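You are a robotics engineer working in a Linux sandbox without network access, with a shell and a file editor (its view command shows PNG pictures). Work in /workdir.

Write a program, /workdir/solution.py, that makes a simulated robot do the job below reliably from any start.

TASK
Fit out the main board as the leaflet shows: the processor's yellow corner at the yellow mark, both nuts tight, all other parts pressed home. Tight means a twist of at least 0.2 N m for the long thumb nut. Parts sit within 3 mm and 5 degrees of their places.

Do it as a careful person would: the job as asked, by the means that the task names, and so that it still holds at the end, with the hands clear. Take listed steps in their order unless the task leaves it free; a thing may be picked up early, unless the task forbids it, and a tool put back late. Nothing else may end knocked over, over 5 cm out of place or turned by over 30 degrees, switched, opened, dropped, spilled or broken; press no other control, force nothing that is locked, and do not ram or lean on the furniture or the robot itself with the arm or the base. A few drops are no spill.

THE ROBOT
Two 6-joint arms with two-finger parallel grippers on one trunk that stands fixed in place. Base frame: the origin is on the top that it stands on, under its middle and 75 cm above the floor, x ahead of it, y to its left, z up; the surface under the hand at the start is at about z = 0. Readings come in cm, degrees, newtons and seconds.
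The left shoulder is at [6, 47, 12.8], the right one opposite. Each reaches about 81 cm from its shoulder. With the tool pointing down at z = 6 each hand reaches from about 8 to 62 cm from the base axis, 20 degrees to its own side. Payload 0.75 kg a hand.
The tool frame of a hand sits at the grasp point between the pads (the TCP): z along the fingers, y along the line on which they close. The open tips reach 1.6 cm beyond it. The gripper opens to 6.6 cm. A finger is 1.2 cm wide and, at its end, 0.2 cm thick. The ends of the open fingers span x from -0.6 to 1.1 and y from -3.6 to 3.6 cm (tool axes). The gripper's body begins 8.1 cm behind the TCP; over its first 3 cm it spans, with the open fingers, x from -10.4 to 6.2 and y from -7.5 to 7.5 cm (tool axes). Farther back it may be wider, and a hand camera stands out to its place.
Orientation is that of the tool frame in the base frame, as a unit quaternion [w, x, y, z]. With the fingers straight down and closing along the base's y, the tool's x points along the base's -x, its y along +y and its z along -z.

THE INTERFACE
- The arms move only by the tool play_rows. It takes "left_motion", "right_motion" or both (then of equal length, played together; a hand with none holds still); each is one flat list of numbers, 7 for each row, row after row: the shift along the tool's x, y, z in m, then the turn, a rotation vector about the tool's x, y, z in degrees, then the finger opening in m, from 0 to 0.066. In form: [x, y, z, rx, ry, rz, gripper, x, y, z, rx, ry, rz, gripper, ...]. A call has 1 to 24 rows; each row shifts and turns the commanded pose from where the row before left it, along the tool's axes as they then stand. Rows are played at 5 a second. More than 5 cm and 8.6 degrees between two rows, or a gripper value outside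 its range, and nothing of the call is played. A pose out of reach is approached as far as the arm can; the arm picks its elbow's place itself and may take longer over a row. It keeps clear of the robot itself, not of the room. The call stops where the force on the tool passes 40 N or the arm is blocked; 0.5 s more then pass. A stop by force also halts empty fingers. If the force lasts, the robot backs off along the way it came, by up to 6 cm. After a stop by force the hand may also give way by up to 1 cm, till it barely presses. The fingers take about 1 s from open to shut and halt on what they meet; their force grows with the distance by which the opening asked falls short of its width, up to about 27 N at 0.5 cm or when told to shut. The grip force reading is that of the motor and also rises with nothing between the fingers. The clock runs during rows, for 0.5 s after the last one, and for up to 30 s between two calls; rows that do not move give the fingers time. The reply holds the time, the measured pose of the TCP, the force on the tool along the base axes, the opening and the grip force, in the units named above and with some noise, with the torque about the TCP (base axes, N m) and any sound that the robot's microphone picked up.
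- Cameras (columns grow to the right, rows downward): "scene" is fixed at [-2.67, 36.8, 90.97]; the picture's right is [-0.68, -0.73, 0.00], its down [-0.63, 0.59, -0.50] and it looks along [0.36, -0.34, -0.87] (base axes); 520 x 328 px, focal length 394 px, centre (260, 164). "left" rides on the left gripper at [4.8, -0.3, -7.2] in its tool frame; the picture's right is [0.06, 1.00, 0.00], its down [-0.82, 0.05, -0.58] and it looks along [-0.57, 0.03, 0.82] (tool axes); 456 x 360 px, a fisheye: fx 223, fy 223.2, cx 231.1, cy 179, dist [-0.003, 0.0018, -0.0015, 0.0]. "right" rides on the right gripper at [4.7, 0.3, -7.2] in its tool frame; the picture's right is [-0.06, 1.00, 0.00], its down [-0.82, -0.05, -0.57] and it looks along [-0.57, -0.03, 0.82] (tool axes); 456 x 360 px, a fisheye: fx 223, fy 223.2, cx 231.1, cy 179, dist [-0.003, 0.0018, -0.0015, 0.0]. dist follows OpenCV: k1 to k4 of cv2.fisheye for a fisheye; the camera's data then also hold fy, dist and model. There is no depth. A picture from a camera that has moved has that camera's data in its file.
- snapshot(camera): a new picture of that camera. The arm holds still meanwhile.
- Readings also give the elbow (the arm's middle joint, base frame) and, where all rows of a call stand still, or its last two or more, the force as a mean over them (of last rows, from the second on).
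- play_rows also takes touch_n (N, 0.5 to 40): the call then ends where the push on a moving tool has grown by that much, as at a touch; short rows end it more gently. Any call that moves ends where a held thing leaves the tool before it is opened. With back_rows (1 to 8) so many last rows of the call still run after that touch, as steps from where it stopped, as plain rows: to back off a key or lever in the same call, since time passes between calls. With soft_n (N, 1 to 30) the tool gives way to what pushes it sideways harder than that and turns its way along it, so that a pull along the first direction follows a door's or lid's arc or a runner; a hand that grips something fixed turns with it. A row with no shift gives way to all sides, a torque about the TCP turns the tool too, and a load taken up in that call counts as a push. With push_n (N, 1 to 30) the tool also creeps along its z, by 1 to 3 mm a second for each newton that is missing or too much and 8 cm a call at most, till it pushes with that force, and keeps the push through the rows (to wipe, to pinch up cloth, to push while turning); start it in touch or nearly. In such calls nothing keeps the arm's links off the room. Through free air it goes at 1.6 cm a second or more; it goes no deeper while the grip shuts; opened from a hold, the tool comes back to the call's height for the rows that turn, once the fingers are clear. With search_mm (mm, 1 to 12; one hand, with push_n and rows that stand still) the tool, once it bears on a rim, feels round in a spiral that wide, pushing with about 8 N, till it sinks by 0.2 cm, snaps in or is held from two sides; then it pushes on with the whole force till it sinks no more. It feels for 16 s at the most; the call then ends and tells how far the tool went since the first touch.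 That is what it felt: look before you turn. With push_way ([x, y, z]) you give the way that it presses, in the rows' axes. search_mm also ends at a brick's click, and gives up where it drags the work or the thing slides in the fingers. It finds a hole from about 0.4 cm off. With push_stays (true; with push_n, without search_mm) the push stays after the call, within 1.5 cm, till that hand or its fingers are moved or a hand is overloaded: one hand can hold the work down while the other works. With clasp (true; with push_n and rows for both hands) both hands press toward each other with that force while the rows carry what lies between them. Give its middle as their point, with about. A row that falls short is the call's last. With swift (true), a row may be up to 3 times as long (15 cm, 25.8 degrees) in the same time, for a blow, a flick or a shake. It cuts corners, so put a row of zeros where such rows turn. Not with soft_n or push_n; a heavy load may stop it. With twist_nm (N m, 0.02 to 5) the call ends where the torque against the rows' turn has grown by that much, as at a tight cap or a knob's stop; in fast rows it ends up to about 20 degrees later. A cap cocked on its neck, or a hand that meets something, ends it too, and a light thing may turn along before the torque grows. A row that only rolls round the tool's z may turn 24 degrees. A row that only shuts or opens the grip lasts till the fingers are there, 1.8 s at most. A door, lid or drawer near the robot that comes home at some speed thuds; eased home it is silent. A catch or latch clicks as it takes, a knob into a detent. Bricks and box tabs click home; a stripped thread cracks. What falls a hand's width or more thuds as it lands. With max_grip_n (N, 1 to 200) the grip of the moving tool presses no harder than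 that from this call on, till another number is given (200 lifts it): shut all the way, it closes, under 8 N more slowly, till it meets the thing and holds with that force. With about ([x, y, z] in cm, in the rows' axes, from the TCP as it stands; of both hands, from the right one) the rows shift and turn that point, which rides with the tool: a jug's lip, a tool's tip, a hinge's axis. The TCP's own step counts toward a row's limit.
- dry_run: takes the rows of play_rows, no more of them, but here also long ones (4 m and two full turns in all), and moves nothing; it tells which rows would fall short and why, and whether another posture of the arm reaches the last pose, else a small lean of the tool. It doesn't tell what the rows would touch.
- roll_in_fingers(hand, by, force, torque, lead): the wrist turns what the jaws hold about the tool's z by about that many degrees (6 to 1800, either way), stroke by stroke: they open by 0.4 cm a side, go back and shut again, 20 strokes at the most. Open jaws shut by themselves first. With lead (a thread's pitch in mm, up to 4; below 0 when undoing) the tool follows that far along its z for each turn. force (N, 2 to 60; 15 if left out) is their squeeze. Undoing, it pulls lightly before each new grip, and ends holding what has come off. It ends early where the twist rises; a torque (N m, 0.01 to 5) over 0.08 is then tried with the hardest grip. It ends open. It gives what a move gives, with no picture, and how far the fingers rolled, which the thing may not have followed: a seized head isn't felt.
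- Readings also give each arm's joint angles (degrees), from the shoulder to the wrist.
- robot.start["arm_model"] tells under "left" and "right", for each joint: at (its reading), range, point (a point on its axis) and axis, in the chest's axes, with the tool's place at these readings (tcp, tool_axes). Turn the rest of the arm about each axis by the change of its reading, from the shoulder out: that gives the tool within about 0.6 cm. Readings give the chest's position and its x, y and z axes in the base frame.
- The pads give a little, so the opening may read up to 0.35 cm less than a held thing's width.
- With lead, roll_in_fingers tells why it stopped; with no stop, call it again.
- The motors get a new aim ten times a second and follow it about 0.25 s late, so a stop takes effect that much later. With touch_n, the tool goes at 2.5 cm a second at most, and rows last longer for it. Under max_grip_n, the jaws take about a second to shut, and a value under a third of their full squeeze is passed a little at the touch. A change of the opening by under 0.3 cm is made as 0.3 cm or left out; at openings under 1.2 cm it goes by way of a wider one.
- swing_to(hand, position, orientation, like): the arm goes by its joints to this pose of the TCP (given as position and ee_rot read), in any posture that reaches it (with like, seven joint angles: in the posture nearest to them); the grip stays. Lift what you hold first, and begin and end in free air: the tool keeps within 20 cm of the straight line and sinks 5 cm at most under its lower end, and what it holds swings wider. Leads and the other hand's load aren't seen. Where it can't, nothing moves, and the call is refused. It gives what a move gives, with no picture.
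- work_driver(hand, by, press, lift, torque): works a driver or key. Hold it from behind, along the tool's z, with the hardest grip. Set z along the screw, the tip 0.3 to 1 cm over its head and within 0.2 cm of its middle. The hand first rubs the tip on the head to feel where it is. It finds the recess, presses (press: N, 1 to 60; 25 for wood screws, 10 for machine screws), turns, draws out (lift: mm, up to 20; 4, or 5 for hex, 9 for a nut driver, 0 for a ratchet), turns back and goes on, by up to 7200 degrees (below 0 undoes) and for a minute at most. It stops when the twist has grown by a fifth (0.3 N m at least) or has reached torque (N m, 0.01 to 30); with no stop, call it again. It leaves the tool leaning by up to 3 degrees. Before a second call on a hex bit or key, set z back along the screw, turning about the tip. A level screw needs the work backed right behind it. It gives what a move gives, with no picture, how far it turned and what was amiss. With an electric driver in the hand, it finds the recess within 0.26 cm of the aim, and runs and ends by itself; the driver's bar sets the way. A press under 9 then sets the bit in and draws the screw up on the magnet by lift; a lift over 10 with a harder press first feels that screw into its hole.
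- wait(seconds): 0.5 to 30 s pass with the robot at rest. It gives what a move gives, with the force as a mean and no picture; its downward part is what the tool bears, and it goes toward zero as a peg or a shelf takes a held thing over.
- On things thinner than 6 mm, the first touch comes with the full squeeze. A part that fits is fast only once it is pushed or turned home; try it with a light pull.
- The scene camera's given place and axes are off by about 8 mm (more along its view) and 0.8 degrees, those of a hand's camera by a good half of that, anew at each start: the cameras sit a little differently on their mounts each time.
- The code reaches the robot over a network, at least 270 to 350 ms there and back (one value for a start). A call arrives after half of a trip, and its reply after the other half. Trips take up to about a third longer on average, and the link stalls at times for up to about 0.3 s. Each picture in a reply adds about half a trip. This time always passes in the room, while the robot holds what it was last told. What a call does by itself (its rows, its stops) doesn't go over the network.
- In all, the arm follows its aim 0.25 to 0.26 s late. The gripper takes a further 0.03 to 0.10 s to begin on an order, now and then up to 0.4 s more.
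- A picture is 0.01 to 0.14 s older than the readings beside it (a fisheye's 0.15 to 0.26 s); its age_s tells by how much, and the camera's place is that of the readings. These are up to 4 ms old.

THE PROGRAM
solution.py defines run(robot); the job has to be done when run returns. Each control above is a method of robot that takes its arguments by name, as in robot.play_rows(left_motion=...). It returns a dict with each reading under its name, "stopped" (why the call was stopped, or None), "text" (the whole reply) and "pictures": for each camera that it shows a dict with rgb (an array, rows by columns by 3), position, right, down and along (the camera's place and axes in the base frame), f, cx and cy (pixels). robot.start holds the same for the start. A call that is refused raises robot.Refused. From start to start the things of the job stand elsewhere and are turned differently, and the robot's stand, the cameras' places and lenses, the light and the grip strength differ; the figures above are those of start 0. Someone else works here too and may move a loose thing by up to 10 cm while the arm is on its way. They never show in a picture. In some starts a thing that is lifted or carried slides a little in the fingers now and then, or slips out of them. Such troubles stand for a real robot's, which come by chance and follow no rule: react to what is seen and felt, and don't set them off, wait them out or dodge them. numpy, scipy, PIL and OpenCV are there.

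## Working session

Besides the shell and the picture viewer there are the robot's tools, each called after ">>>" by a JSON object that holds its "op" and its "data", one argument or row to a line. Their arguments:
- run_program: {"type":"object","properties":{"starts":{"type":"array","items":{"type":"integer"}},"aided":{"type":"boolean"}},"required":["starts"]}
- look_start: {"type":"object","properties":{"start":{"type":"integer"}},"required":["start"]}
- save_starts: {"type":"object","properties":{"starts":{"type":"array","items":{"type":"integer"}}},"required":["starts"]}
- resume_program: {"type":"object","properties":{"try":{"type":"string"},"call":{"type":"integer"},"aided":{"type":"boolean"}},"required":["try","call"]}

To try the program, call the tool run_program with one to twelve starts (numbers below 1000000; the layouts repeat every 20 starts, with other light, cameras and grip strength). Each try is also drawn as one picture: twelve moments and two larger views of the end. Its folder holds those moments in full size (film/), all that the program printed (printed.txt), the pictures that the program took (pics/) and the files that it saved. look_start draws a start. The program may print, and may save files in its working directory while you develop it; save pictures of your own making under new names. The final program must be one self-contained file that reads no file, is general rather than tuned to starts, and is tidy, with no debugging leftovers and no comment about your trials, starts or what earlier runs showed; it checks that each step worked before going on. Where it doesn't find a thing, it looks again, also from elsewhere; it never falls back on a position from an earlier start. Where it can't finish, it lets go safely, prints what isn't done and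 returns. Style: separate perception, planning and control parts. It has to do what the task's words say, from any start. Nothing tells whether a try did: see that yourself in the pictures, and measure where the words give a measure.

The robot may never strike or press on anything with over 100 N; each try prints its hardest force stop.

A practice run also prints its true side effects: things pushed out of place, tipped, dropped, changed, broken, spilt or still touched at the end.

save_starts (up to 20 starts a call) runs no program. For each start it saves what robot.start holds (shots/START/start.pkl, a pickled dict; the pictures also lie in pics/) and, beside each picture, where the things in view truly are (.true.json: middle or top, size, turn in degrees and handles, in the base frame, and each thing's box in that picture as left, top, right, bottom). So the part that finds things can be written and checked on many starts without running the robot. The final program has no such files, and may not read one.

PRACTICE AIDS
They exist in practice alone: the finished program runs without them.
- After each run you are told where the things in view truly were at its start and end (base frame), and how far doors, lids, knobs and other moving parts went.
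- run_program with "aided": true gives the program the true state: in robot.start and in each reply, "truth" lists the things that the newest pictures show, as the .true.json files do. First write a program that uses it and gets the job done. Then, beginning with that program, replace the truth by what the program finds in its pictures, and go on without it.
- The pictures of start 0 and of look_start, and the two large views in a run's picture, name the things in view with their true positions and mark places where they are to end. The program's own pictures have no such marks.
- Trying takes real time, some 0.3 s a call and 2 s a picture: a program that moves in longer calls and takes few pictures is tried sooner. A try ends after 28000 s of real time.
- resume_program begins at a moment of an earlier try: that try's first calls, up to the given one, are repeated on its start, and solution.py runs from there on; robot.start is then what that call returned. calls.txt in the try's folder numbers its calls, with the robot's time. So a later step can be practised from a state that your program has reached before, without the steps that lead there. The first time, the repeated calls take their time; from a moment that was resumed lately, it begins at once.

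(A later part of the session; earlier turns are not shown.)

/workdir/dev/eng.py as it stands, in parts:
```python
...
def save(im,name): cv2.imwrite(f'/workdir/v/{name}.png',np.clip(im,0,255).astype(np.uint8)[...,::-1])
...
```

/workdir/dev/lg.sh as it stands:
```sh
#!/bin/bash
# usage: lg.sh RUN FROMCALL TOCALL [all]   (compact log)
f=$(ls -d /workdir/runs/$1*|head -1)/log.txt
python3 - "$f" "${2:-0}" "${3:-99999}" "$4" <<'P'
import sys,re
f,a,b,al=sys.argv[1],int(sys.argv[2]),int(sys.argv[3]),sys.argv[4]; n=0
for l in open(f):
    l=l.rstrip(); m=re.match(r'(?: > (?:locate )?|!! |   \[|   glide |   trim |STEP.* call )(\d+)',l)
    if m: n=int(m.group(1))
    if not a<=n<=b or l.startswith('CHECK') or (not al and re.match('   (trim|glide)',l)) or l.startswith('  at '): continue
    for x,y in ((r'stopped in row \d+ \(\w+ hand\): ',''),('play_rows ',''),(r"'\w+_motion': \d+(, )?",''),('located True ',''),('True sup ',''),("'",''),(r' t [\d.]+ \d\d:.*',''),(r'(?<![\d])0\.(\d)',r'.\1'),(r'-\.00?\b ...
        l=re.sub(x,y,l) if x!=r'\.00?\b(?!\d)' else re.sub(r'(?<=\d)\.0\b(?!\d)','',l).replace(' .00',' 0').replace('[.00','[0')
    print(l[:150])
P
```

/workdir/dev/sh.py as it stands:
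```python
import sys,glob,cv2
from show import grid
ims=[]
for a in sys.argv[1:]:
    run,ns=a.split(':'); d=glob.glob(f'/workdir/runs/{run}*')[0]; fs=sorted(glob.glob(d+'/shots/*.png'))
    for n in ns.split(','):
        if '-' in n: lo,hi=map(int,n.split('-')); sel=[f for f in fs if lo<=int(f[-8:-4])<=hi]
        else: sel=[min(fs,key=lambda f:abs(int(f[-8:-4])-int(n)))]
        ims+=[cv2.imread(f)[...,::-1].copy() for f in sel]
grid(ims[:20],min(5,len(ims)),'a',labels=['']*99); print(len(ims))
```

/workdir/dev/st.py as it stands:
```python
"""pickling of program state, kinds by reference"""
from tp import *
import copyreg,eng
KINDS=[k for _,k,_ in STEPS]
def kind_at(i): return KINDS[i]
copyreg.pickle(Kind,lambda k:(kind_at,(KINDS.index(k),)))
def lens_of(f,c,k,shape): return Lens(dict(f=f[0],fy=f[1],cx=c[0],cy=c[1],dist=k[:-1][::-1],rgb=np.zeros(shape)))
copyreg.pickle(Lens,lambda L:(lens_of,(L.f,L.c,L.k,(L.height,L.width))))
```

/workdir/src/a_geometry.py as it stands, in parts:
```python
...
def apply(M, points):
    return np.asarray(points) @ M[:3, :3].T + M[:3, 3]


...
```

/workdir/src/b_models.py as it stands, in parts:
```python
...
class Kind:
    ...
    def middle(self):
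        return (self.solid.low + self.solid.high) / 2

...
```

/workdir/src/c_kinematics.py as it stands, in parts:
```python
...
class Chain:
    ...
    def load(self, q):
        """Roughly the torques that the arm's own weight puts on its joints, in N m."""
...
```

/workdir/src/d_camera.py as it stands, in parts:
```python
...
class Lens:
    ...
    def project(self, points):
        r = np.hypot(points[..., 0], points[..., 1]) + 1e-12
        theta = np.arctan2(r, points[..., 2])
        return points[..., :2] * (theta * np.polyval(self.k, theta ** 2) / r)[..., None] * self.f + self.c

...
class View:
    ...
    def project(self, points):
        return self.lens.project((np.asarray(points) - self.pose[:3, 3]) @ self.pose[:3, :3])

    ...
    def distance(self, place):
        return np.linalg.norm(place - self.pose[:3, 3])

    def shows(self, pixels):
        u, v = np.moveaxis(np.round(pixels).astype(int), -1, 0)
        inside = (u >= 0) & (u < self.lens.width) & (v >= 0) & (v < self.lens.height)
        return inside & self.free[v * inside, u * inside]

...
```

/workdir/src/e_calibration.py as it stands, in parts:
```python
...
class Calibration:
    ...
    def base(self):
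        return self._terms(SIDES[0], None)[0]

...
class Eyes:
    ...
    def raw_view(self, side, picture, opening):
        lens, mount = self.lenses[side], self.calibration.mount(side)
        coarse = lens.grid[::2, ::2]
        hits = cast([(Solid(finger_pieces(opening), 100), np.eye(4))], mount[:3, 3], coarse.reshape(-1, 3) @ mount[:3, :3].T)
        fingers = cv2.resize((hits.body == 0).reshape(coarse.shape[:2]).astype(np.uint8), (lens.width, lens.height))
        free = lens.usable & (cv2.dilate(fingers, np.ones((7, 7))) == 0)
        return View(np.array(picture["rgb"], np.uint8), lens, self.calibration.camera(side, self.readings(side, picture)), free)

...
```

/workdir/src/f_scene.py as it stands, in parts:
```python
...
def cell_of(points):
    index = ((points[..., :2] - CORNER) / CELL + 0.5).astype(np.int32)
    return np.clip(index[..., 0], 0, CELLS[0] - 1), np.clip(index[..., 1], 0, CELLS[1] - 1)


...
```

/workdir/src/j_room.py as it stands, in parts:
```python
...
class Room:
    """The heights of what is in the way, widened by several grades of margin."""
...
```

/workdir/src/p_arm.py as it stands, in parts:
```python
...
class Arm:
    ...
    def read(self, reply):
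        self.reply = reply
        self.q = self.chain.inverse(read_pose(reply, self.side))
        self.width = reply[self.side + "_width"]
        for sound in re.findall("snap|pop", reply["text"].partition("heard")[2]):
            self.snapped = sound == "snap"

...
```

```bash
cd /workdir/dev; bash lg.sh 027_start4 708 915 | grep -v "fingers\|inspect" | head -120
```

```text
STEP 16 green card call 709
 > 709 pick l w5.4 t30 c7.5
 confirm ok [0 -.05 .17 | -.3 -1.6 -.2] T[-.30 .06 .19] yaw 0/86 tilt 75/85
 > locate 717 [14.597 28.559 1.393]
 find 2 views (array([16.6 , 28.16, 1.09]), array([-.03, -.97, .23]), np.True_, T[0 .06 -.11] yaw 0/85 tilt 77/77)
 > 721 pick l w1.8 t17lo c8
 confirm ok noloc [0 .01 0 | .0 .1 .1] T[.01 .07 -.11] yaw 0/85 tilt 77/77
 closed [0 .10 -.08 | .2 -.1 .2] then [.02 -.22 .01 | 0 -.1 0]
 held1 True m 1.28 1.29 noloc [-.08 -.01 -.02 | -.1 -2 -.1] w 1.67 T[.08 .03 .01] yaw 0/85 tilt 77/79
 > 730 hand r w.8 t63 c7.4
 held1 True m 1.38 1.40 [.01 -.01 .03 | -.2 -.6 -.1] w 1.67 T[.09 .15 .11] yaw 38/90 tilt 64/66
 closed [-.12 .02 .02 | .0 .5 -.1] then [.03 .04 0 | .0 .2 0]
 held2 True m 1.57 [.14 .07 -.21 | .2 -.4 -.6] w .70 T[.04 .05 -.02] yaw 37/89 tilt 64/64
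 > 743 hand l w.8 t45lo c3.9
 held1 True m 1.23 1.30 [0 -.04 -.01 | .1 -.2 .1] w .68 T[.11 .10 -.12] yaw 1/91 tilt 45/45
 closed [-.05 -.10 -.09 | .0 -.1 -.2] then [.01 -.01 .01 | -.1 .1 0]
 held2 True m 1.27 1.32 [.04 -.01 -.01 | .2 -1.3 .2] w .68 T[.08 .11 .13] yaw 1/91 tilt 45/46
 > 757 seat l w.8 t1 c.1
 held1 True m .98 1.11 [0 .01 -.12 | -.3 1.8 -.2] w .68 T[.08 .05 .01] yaw -90/1 tilt 1/1
 wr< [.01 .04 1.10 | .1 .4 .2]
 wr> [-.04 .11 .53 | .2 .2 0]
 held1 True m .97 1.07 [0 -.01 -.06 | -.4 .5 -.1] w .68 T[.09 .06 -.04] yaw -90/0 tilt 0/0
 wr< [.08 -.03 1.44 | .3 .3 .2]
 wr> [-.18 .34 .05 | .9 .7 .5]
 bore 12 to [-.25 -.13 -.12 | .1 .4 0]
 bore 18 to [-.25 -.06 -.37 | .3 .6 0]
 bore 24 to [-.23 -.06 -.38 | .3 .6 0]
!! 780 green card: did not go into its socket
 held1 False m .57 .95 [0 0 -.58 | -.5 4.5 .1] w .44 T[-.09 .04 -.59] yaw -90/0 tilt 4/1
 held2 True m 1.07 1.07 [-.06 -.01 -.22 | .5 3.4 .3] w .44 T[.08 -.12 .02] yaw -110/-6 tilt 49/49
 > 786 seat l w.8 t4 c1.1
 held1 False m .62 1.00 [.03 .05 -.31 | -.3 1.2 -.1] w .44 T[.02 .16 -.18] yaw -90/0 tilt 1/0
 held2 True m 1.11 1.12 [-.05 -.02 0 | -.1 .4 .1] w .44 T[.07 -.07 .11] yaw -100/2 tilt 52/53
 > 793 seat l w.8 t5 c1.1
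 held1 True m .59 .91 [0 -.01 -.02 | -.2 -1.3 -.8] w .44 T[-.10 .12 -.24] yaw -90/1 tilt 1/1
 wr< [-.01 .03 .77 | .2 .3 .1]
 wr> [-.18 .02 .16 | .5 .3 .3]
 bore 12 to [-.25 -.23 -.01 | .1 .2 .2]
 bore 18 to [-.38 -.14 -.13 | .0 .3 0]
 bore 24 to [-.40 -.10 -.15 | .1 .5 .0]
 held1 True m .66 .87 [-.01 .02 -.01 | .5 0 -.2] w .44 T[-.16 .14 -.40] yaw -90/0 tilt 5/1
 held1 True m .56 .94 [-.02 -.01 -.01 | -.4 -.1 -.6] w .44 T[-.14 .05 -.41] yaw -90/1 tilt 5/1
 wr< [-.03 .02 .98 | .6 -.2 .6]
 wr> [-.39 -.04 -.15 | .5 .7 .5]
 bore 12 to [-.37 -.20 -.16 | .2 .4 .4]
 bore 18 to [-.37 -.19 -.16 | .2 .4 .3]
 bore 24 to [-.38 -.10 -.19 | .1 .6 .3]
 held1 True m .67 .87 [0 .01 0 | .3 .2 .0] w .42 T[-.25 .04 -.51] yaw -91/0 tilt 6/1
!! 815 green card: did not go into its socket
 held1 True m .65 .91 [.01 .01 -.01 | .4 -.1 .3] w .42 T[-.23 .13 -.48] yaw -91/-0 tilt 6/1
 held2 True m 1.07 1.09 [.01 0 -.18 | -.2 5.2 .6] w .42 T[-.04 -.08 .05] yaw -104/-2 tilt 45/46
 > 821 seat l w.8 t9 c4.1
 held1 True m .60 .84 [-.01 -.02 -.02 | -.4 -1.4 -.5] w .42 T[-.14 .05 -.33] yaw -90/1 tilt 2/2
 wr< [-.02 .05 .96 | .1 .0 .5]
 wr> [-.13 .19 .30 | .5 .4 -.2]
 bore 12 to [.04 -.01 .29 | 0 -.2 -.1]
 bore 18 to [.06 -.05 .29 | -.1 -.2 -.1]
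 bore 24 to [.08 -.04 .28 | -.1 -.2 -.1]
 held1 True m .68 .87 [.02 .01 -.01 | .2 -.3 -.4] w .42 T[.01 .01 -.27] yaw -91/0 tilt 4/0
 confirm False False [0 0 0 | .0 .0 .0] T[2.71 -3.09 3.03] yaw 89/0 tilt 128/0
!! 838 green card: is not where it should be
 > locate 838 [-3.395 10.009 3. ]
 find 2 views (array([-6.1 , 13.13, 3.12]), array([-0. , -.79, -.62]), np.True_, T[0 .03 .02] yaw 89/-1 tilt 128/128)
 > 842 pick l w1.8 t23lo c8.3
 confirm ok [0 .01 .01 | -.2 .0 -.1] T[0 .04 .03] yaw 89/-1 tilt 128/128
 closed [.06 .01 -.01 | 0 -.2 .2] then [-.02 -.01 -.01 | -.1 .1 -.2]
 held1 True m 1.35 1.37 [.04 .02 -.02 | -.1 .1 .1] w 1.67 T[-.03 .02 .02] yaw 89/-1 tilt 128/128
 > 850 hand r w.8 t45 c7.7
 held1 True m 1.13 1.15 [-.02 -.01 -.03 | .1 .3 .1] w 1.67 T[.02 .09 0] yaw 111/90 tilt 101/101
 closed [-.24 .13 -.01 | .0 -.2 .5] then [.17 -.04 -.04 | -.1 .1 -.2]
 held2 True m 1.07 1.09 [.05 -.07 -.19 | .6 -.2 -.4] w .68 T[.10 .10 -.12] yaw 112/89 tilt 101/101
 > 864 hand l w.8 t45 c3.9
 held1 True m .99 1.00 [-.02 .05 0 | -.2 -.9 .2] w .68 T[-.01 .10 -.11] yaw 0/90 tilt 44/44
 closed [-.03 0 -.20 | .3 .1 -.1] then [.03 -.05 .08 | -.2 .0 .1]
 held2 True m 1.20 1.23 [-.04 .01 .01 | .3 .4 .2] w .68 T[.01 .11 .03] yaw 1/91 tilt 45/44
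 > 878 seat l w.8 t1 c.1
 held1 False m .91 1.18 [.05 -.03 -.40 | -.9 4.2 -.4] w .68 T[.01 .11 -.13] yaw -90/0 tilt 0/0
 held2 True m 1.18 1.19 [.01 .03 .03 | .3 .3 0] w .68 T[0 -.01 .05] yaw -102/-4 tilt 47/47
 > 885 seat l w.8 t1 c.1
 held1 True m 1.15 1.21 [-.03 -.01 -.01 | -.2 -.8 .2] w .68 T[0 .12 -.09] yaw -90/0 tilt 1/1
 wr< [-.03 .15 1.14 | .4 .3 .7]
 wr> [-.15 .36 .29 | .7 .5 -.2]
 bore 12 to [.09 -.07 .27 | -.1 -.2 -.2]
 bore 18 to [.06 0 .24 | -.2 -.3 -.1]
 bore 24 to [.02 .27 -.04 | .1 .1 -.2]
 held1 False m .93 1.28 [-.02 .01 -.36 | .5 .3 .1] w .51 T[.04 .21 -.59] yaw -90/-0 tilt 4/0
 held1 True m 1.15 1.32 [-.02 .03 -.03 | .5 .7 .2] w .51 T[.08 .25 -.56] yaw -90/-0 tilt 4/1
 wr< [-.01 .02 1.08 | -.4 .3 .6]
 wr> [-.21 .19 -.01 | .8 .4 .2]
 bore 12 to [.02 .16 -.05 | .3 .2 -.5]
 bore 18 to [0 .17 0 | .4 .2 -.3]
 bore 24 to [-.04 -.06 -.18 | .5 .3 -.2]
 held1 False m .78 1.23 [-.03 -.02 -.73 | -.7 -.6 .0] w .40 T[.09 .16 -.94] yaw -90/-0 tilt 3/1
!! 909 green card: did not go into its socket
 held1 False m .96 1.31 [-.08 -.02 -.63 | -.6 -2.4 .8] w .40 T[.03 .12 -.89] yaw -90/0 tilt 3/1
 held2 True m .60 1.21 [0 -.02 -.81 | -1.1 2 0] w .40 T[.04 .03 0] yaw -100/2 tilt 54/55
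 > 915 seat l w.8 t3 c1.1
 held1 True m 1.28 1.36 [0 -.01 -.01 | -.3 -1 .1] w .40 T[.02 .12 -.07] yaw -89/1 tilt 1/1
```

```bash
cd /workdir/dev; cat > bd.py <<'E'
import sys,glob,pickle,os
sys.path.insert(0,'/workdir/dev')
from st import *
d=glob.glob('/workdir/runs/'+sys.argv[1]+'*')[0]
for name in sys.argv[2:]:
  last=None; out=[]
  for f in sorted(glob.glob(d+'/data/*.pkl')):
    T=pickle.load(open(f,'rb'))['truth']
    if not T: continue
    T=T['things'] if isinstance(T,dict) else T
    for t in T:
        if name in t['name'] and 3.5<t['centre'][2]<6.6 and abs(t['centre'][0]-37.5)<10:
            k=(*t['centre'],t['yaw'],t['tilt'])
            if k!=last: out.append(f'{os.path.basename(f)[:4]}:'+','.join('%g'%v for v in k))
            last=k; break
  print(name,' '.join(out))
E
python3 bd.py 027_start4 orange beeper 'red sound' 'green net' | cut -c1-1200; python3 sh.py 027_start4:758,764,772,781,800,815,823,830
```

```text
orange 0179:44.6,29.3,4.6,172,90 0181:44.2,8.5,6.5,90,1 0192:44.1,8.4,4.3,90,2 0238:44.1,8.4,4.3,90,1 0454:44.1,8.3,4.3,90,1 0570:44.1,8.3,4.3,90,0
beeper 0078:31.6,2.6,6.2,85,1 0084:31.6,2.5,5.9,85,3 0098:31.5,2.7,4.1,90,0 0155:31.5,2.7,4.2,90,0
red sound 0658:39.2,22,4.3,103,87 0711:34,4.9,5.9,-90,1 0724:34,4.9,5.9,-90,0
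green net 0805:33.8,7.8,6.1,-90,5 0815:33.9,7.9,6.2,-91,6 0835:34.1,8,6.4,-91,4 0850:31.4,11.1,6,89,128 0899:34,8.1,6.4,-90,4 0929:34,7.9,6.2,-90,6 0948:33.1,15.9,4.4,19,92 0978:34.1,8.3,5.7,-90,3
8
```

View /workdir/v/a.png

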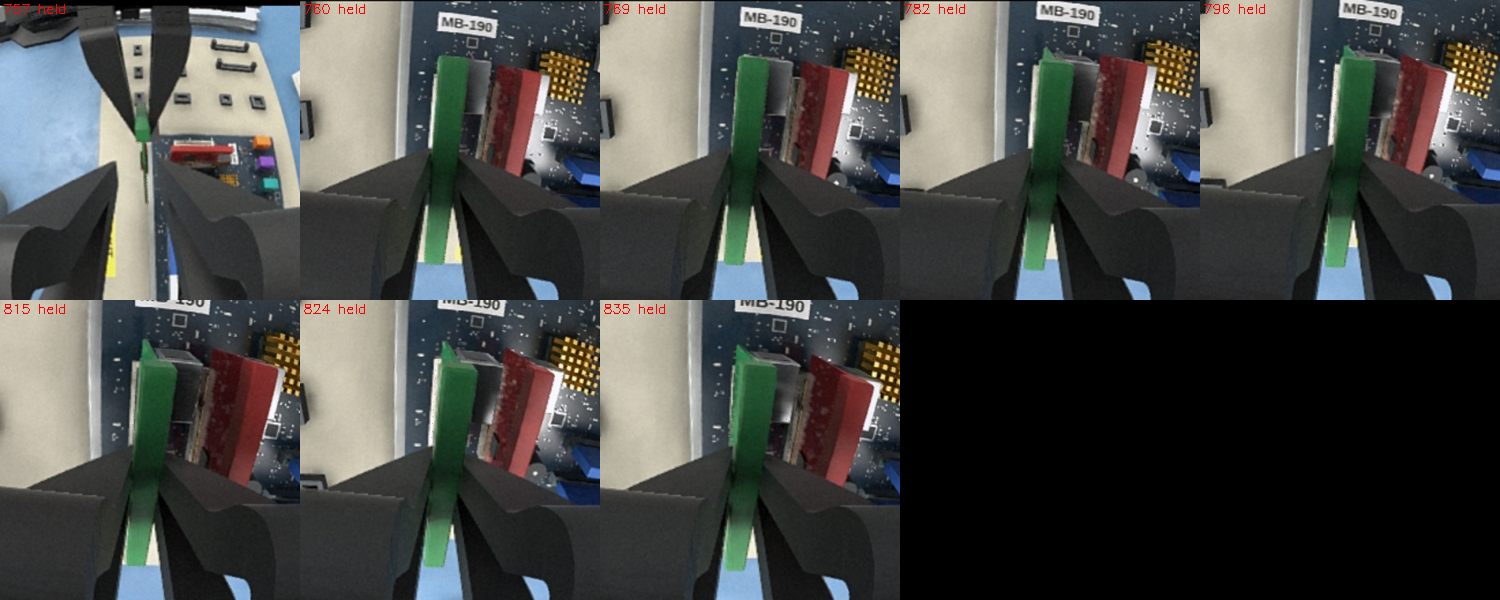

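```bash
cd /workdir/dev; cat > ws.py <<'E'
import sys,glob,re,collections
R=collections.defaultdict(list)
for pat in sys.argv[1:]:
 for d in sorted(glob.glob(f'/workdir/runs/{pat}*')):
  try: L=open(d+'/log.txt').read().split('\n')
  except: continue
  step=None
  for l in L:
    if m:=re.match(r'STEP (\d+)',l): step=int(m.group(1)); R[step].append('')
    if step is None: continue
    if l.startswith('   wriggled to'):
        z=float(l.split('[')[1].split()[2]); R[step][-1]+='w'
    if l.startswith('   bore'):
        R[step][-1]+=('S' if l.endswith('True') else '.')
    if re.match(r' > \d+ faste',l): R[step][-1]+='F'
for s in sorted(R): print(s,' '.join(x or '-' for x in R[s])[:330])
E
python3 ws.py 02[1-7]
```

```text
0 - - - - - - - - - - - - - - - - - - - - - - - - - -
1 w.S wwww wwww wwwwS wwww ww..wwww w.. wS wwww w..S w.S w.S w.S w.S ww...w...w...w...w...w...w...w...w...w...wS ww..S wS w.S w...w...w...w...w...w...wwwwww...w..S - wS wwww..S ww.S
2 - w.S wS wS wS - wS wS w.S wS wS wS w.S wS w.S wS
3 w..F...w.S ww.S w.S w.S w.S w.S w.S w.S wS w...w...w...w.S w.S w.S
4 w.S - w.S wS w...w..S w..S w.S wS www.S w.S w.S w.S
5 - wS w.S w...wwwS ww.S w.S w.S w..S w.S w.S wS
6 w.. w.S www...w...wwww... w.S w.S wS w.S - wwS w.S
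7 w.S w.S wwwS wS ww wS w.S
8 wS w.S ww.S - wwS w.S w.S
9 w. w. w. w. w. w.
10 w w w w
11 - ww wwwwwwwwwwwwww w ww
12 w..S w..S w.S
13 w...wS w.S w.S
14 w...w...w..S wS w.S
15 wS wS ww.S
16 wS - ww...w...w...w...w...w...w...w...w.S
```

```bash
cd /workdir; cat dev/census.py | head; ls shots | head -50 | tr '\n' ' '; python3 - <<'E' | cut -c1-330
import json,glob
parts='processor heat thumb memory card cooler beeper module plug board leaflet mat holder socket slot'.split()
for s in range(20):
    seen={}
    for f in glob.glob(f'/workdir/shots/{s}/**/*.true.json',recursive=True):
        T=json.load(open(f)); T=T['things'] if isinstance(T,dict) else T
        for t in T: seen[t['name']+str(t.get('centre'))]=t
    dy={4:-5,5:-5,12:-10,14:-10,17:-10,19:-10,18:10}.get(s,0)
    print(s,[(t['name'][:14],round(t['centre'][0]-37.5),round(t['centre'][1]-3-dy),[round(v) for v in t['size']]) for t in seen.values() if not any(p in t['name'] for p in parts) and t.get('centre') and t['centre'][2]>-5 and t['centre'][0]<75])
E
```

```text
import sys; sys.path.insert(0,'/workdir/dev')
from h import *
@guarded
def run(robot):
    W=Job(Proxy(robot)); CUR['W']=W
    W.find_kit(); views=W.survey(); W.scene.map_ground(views,W.eyes.calibration.base())
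    pickle.dump(views,open('views.pkl','wb')); checkpoint(W,'s')
0 1 10 11 12 13 14 15 16 17 18 19 2 3 4 5 6 7 8 9 0 []
1 []
2 []
3 []
4 []
5 []
6 []
7 []
8 []
9 []
10 []
11 []
12 []
13 []
14 []
15 []
16 []
17 []
18 []
19 []
```

```bash
cd /workdir; ls shots/12 shots/12/pics; python3 - <<'E' | cut -c1-600
import json,glob
T=json.load(open(glob.glob('/workdir/shots/12/**/*scene*.true.json',recursive=True)[0])); T=T['things'] if isinstance(T,dict) else T
print([t['name'] for t in T])
from PIL import Image
ims=[Image.open(glob.glob(f'/workdir/shots/{s}/pics/*scene.png')[0]).crop((60,20,460,328)).resize((400,308)) for s in range(20)]
W=Image.new('RGB',(2000,308*4))
for i,m in enumerate(ims): W.paste(m,(400*(i%5),308*(i//5)))
W.save('/workdir/v/a.png')
E
```

```text
shots/12:
pics
start.pkl

shots/12/pics:
000_left.json
000_left.png
000_left.true.json
000_right.json
000_right.png
000_right.true.json
000_scene.json
000_scene.png
000_scene.true.json
['processor', 'heat sink', 'processor fan', 'long thumb nut', 'blue memory module', 'long thumb nut', 'blue memory module', 'green network card', 'red sound card', 'chipset cooler', 'black beeper', 'orange firmware module', 'purple security module', 'teal flash module', 'yellow loopback plug', 'yellow loopback plug']
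```

View /workdir/v/a.png

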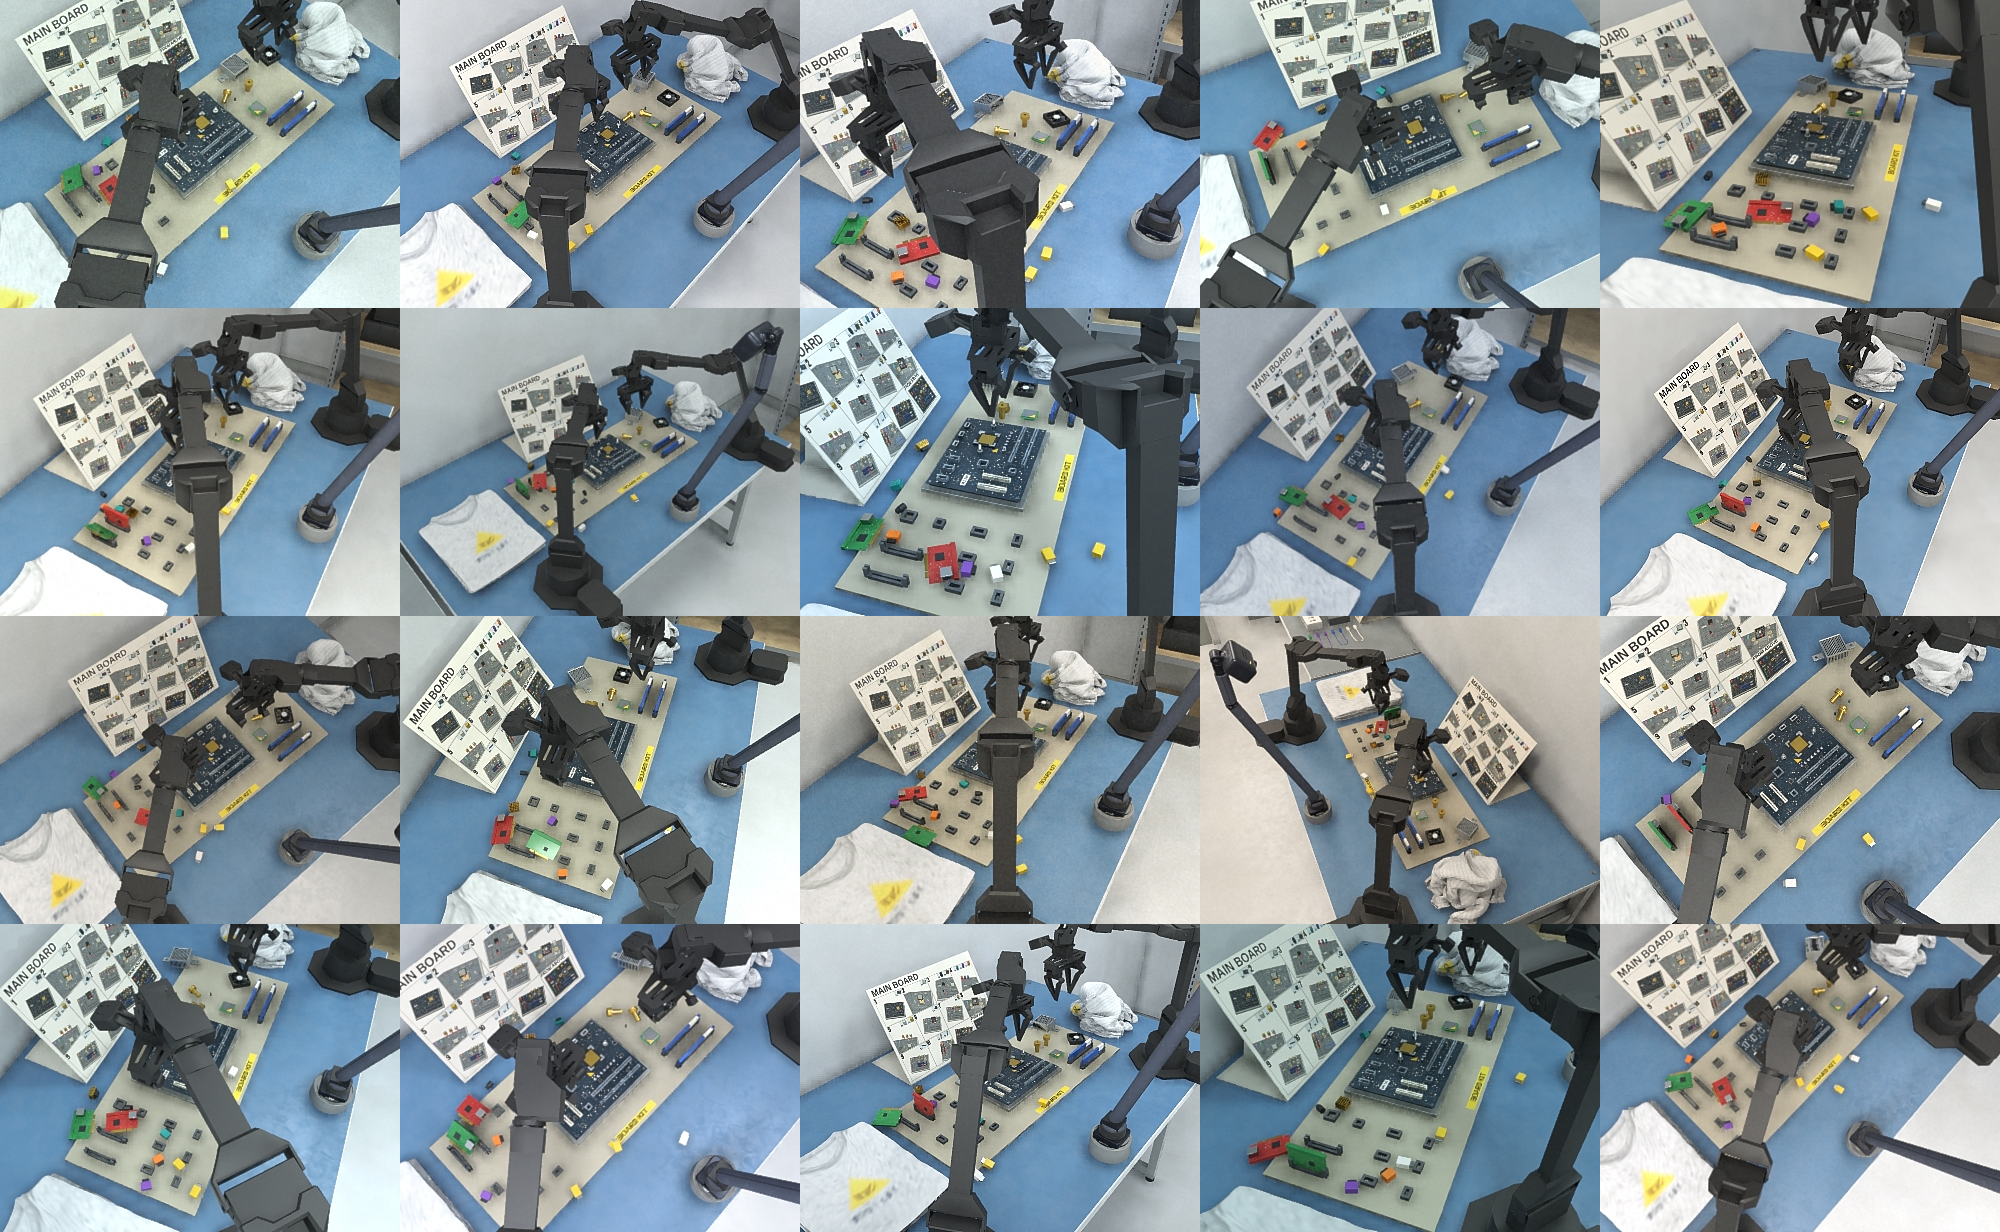

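```bash
cd /workdir/dev; cat st.py | cut -c1-220; cat t42.py; python3 sh.py 027_start115:70,74,78 >/dev/null; bash lg.sh 027_start115 60 80; bash lg.sh 027_start116 345 356; bash lg.sh 027_start12 678 688; grep -h -i "white\|green\|beeper" ../runs/027_start116/printed.txt | head -5 | cut -c1-300
```

```text
"""pickling of program state, kinds by reference"""
from tp import *
import copyreg,eng
KINDS=[k for _,k,_ in STEPS]
def kind_at(i): return KINDS[i]
copyreg.pickle(Kind,lambda k:(kind_at,(KINDS.index(k),)))
def lens_of(f,c,k,shape): return Lens(dict(f=f[0],fy=f[1],cx=c[0],cy=c[1],dist=k[:-1][::-1],rgb=np.zeros(shape)))
copyreg.pickle(Lens,lambda L:(lens_of,(L.f,L.c,L.k,(L.height,L.width))))
import os,sys; os.chdir('/tmp'); sys.path.insert(0,'/workdir/dev')
from h import *
import glob
idx=list(map(int,sys.argv[1].split(',')))
for f in sorted(glob.glob('/workdir/runs/02[45]_start*/cp_[0s].pkl'))[:int(sys.argv[2])]:
    W,n,x=pickle.load(open(f,'rb')); CUR['W']=W; W.robot=Proxy.__new__(Proxy); W.robot.n=0; out=[]; s=f.split('start')[1].split('/')[0]
    P=pickle.load(open(f'/tmp/found_{s}.pkl','rb')); W.scene.parts=[Part(k,M) for (_,k,_),M in zip(STEPS,P)]
    for i in idx:
        for j in range(i): W.scene.parts[j].pose=shift(STEPS[j][2])
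        p=W.scene.parts[i]
        if p.pose is None: continue
        PL=Planner(W.eyes,W.scene,p,shift(STEPS[i][2]),lambda n:np.zeros(n)); m=PL.pick(p.pose)
        if m is None: out.append('NONE'); continue
        T=m.site@m.grasp.poses[0]; low=min(apply(T,TIP+d*X)[2] for d in (-.5,.5))-p.middle()[2]
        o=PL.onward(m.side,m.grasp,0)
        out.append(f"{desc(m)} own{m.grasp.costs[0]:.1f} low{low:.2f} -> {desc(o)[:22]}")
    print(s,' | '.join(out))
 confirm ok [-.05 .06 -.15 | -.5 .3 -.3] T[.03 .01 -.03] yaw -90/-0 tilt 0/1
STEP 1 beeper call 62
 > 62 pick l w1.4 t42lo c11
 confirm True False [0 -.02 -.03 | .2 -.2 .4] T[.02 -.01 -.04] yaw -66/113 tilt 90/90
 closed [-.04 -.07 .03 | -.2 0 -.1] then [-.02 .10 -.14 | .1 .1 -.1]
 [70] the held thing left the tool; SYNC
!! 70 beeper: the hand was stopped
 > locate 70 [ 6.957 19.906 3. ]
 find 2 views (array([ 6.99, 20.34, 1.49]), array([ .5 , .86, -0. ]), np.True_, T[-.01 .04 -.01] yaw -63/117 tilt 90/90)
 > 74 NO MOVE
!! 74 beeper: there is no way to its seat
 > locate 74 [ 6.987 20.342 1.487]
 find 2 views (array([ 7.02, 20.31, 1.45]), array([.41, .91, 0. ]), np.True_, T[.02 .01 -.05] yaw -63/118 tilt 90/90)
 > 78 NO MOVE
!! 78 beeper: there is no way to its seat
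 > locate 78 [ 7.019 20.313 1.445]
 find 2 views (array([ 6.99, 20.4 , 1.52]), array([.5 , .87, .01]), np.False_, T[-.01 .10 .02] yaw -63/115 tilt 90/90)
 find 4 views (array([ 7.01, 20.33, 1.48]), array([ .45, .89, -0. ]), np.False_, T[.01 .03 -.02] yaw -63/116 tilt 90/90)
 [346] heard: snap
 bore 17 to [-.03 0 -.02 | 0 .4 -.2] True
STEP 6 white plug call 348
 > 348 NO MOVE
!! 348 white plug: there is no way to its seat
 > locate 348 [-26.892 -5.921 .567]
 find 2 views (array([-26.84, -5.88, .64]), array([-1. , 0. , .01]), np.True_, T-)
 > 354 NO MOVE
!! 354 white plug: there is no way to its seat
 > locate 354 [-26.84 -5.878 .635]
 find 2 views (array([-26.86, -5.91, .57]), array([-1., -0., 0.]), np.True_, T-)
 [678] heard: snap
 bore 12 to [-.06 -.03 -.04 | -.2 -.4 0] True
STEP 16 green card call 680
 > 680 NO MOVE
!! 680 green card: there is no way to its seat
 > locate 680 [ 1.817 37.208 .696]
 find 2 views (array([ 1.93, 37.19, .68]), array([.08, 1. , .02]), np.True_, T[.03 -.01 -.02] yaw 180/180 tilt 90/89)
 > 686 NO MOVE
!! 686 green card: there is no way to its seat
 > locate 686 [ 1.926 37.189 .684]
 find 2 views (array([ 1.93, 37.19, .65]), array([.08, 1. , .01]), np.True_, T[.03 -.01 -.05] yaw 180/180 tilt 90/89)
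```

```bash
cd /workdir/dev; cat > t50.py <<'E'
import os,sys; os.chdir('/tmp'); sys.path.insert(0,'/workdir/dev')
from h import *
import glob
ims=[]
for run,i in (('027_start115',1),('027_start116',6),('027_start12',16)):
    W,n,x=pickle.load(open(f'/workdir/runs/{run}/cp_{i}.pkl','rb')); p=W.scene.parts[i]; c=p.middle()
    H=Room(W.scene).levels[0]; a,b=cell_of(c); H=np.pad(H,200)[a+200-150:a+200+150,b+200-150:b+200+150]
    im=cv2.applyColorMap(np.uint8(255*np.sqrt(H/26).clip(0,1)),cv2.COLORMAP_TURBO)[::-1,::-1,::-1]
    pics=sorted(glob.glob(f'/workdir/runs/{run}/pics/*.png'))
    row=[cv2.resize(im,(360,360))]+[cv2.imread(f)[:360,:456,::-1] for f in pics[-3:]]
    ims.append(np.hstack(row)); print(run,c,W.eyes.calibration.base()[:3,3],[os.path.basename(f) for f in pics[-3:]])
cv2.imwrite('/workdir/v/a.png',np.vstack(ims)[...,::-1])
E
python3 t50.py | cut -c1-200
```

```text
027_start115 [ 7.022 20.103  1.483] [-37.797  -3.159  -0.092] ['124_left.png', '126_left.png', '128_left.png']
027_start116 [-26.892  -5.921   0.567] [-37.732  -2.68   -0.261] ['417_right.png', '419_right.png', '421_right.png']
027_start12 [ 1.817 37.208  0.696] [-38.214   7.049  -0.136] ['766_left.png', '768_left.png', '770_left.png']
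```

View /workdir/v/a.png

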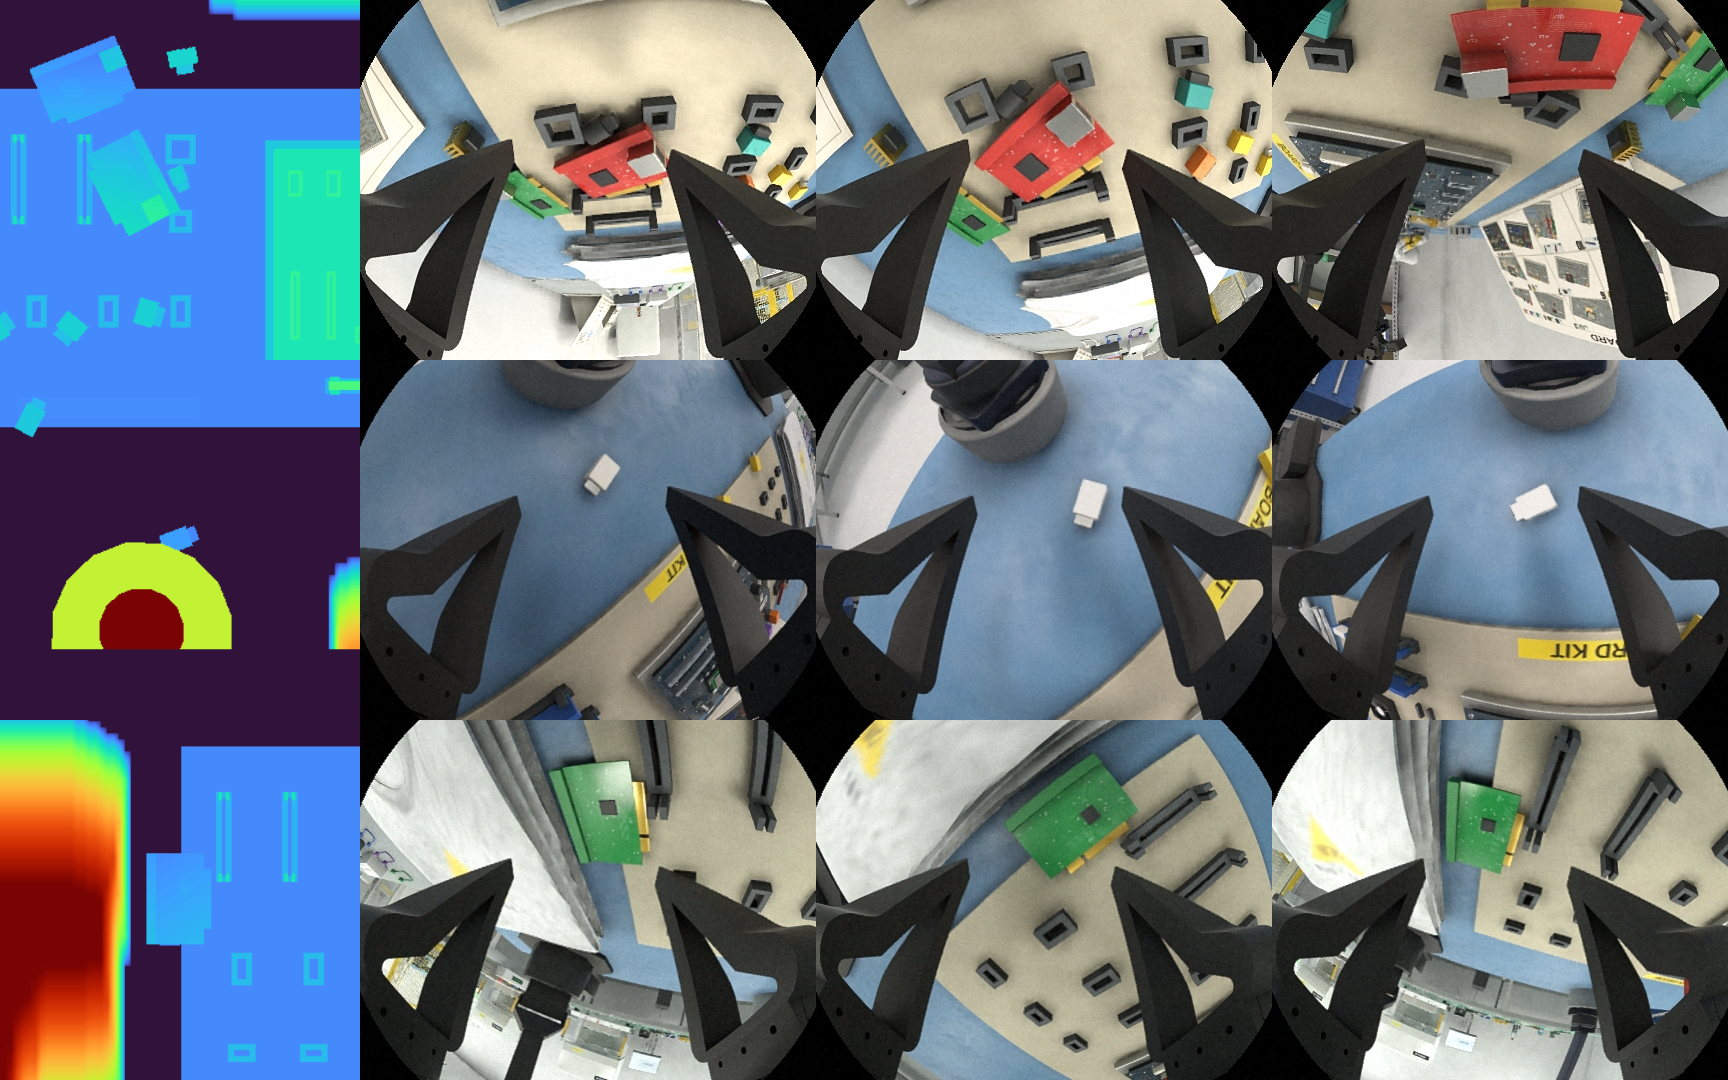

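```bash
cd /workdir/dev; cat > t51.py <<'E'
import os,sys; os.chdir('/tmp'); sys.path.insert(0,'/workdir/dev')
from h import *
import glob,json
run='027_start116'; W,n,x=pickle.load(open(f'/workdir/runs/{run}/cp_6.pkl','rb')); B=W.eyes.calibration.base(); ims=[]
pics=sorted(glob.glob(f'/workdir/runs/{run}/pics/*.png')); 
cx,r,h,r2=map(float,sys.argv[1:5])
for f in pics[-4:]+[p for p in pics if 'scene' not in p][20:50]:
    P=json.load(open(f[:-4]+'.json')); P['rgb']=cv2.imread(f)[...,::-1]; side='left' if 'left' in f else 'right'
    try: v=W.eyes.raw_view(side,P,6.6)
    except Exception as e: print(f,e,P.keys()); break
    if not v.shows(v.project(apply(B,(cx+r,0,2)))) or v.distance(apply(B,(0,0,0)))>45: continue
    im=cv2.resize(np.ascontiguousarray(P['rgb']),None,fx=1.3,fy=1.3); a=np.linspace(0,2*np.pi,60)
    for R,z in ((r,0),(r,h),(r2,7),(r2,15),(r2,25)):
        for p in v.project(apply(B,np.c_[cx+R*np.cos(a),R*np.sin(a),z+0*a])): cv2.circle(im,tuple(int(1.3*k) for k in p),1,(255,0,0),-1)
    ims.append(im)
ims=(ims+[0*ims[0]]*6)[:6]
cv2.imwrite('/workdir/v/a.png',np.vstack([np.hstack(ims[:3]),np.hstack(ims[3:])])[...,::-1])
E
python3 t51.py 0 5 3.5 2.5 | cut -c1-300
```

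```text
(no output)
```

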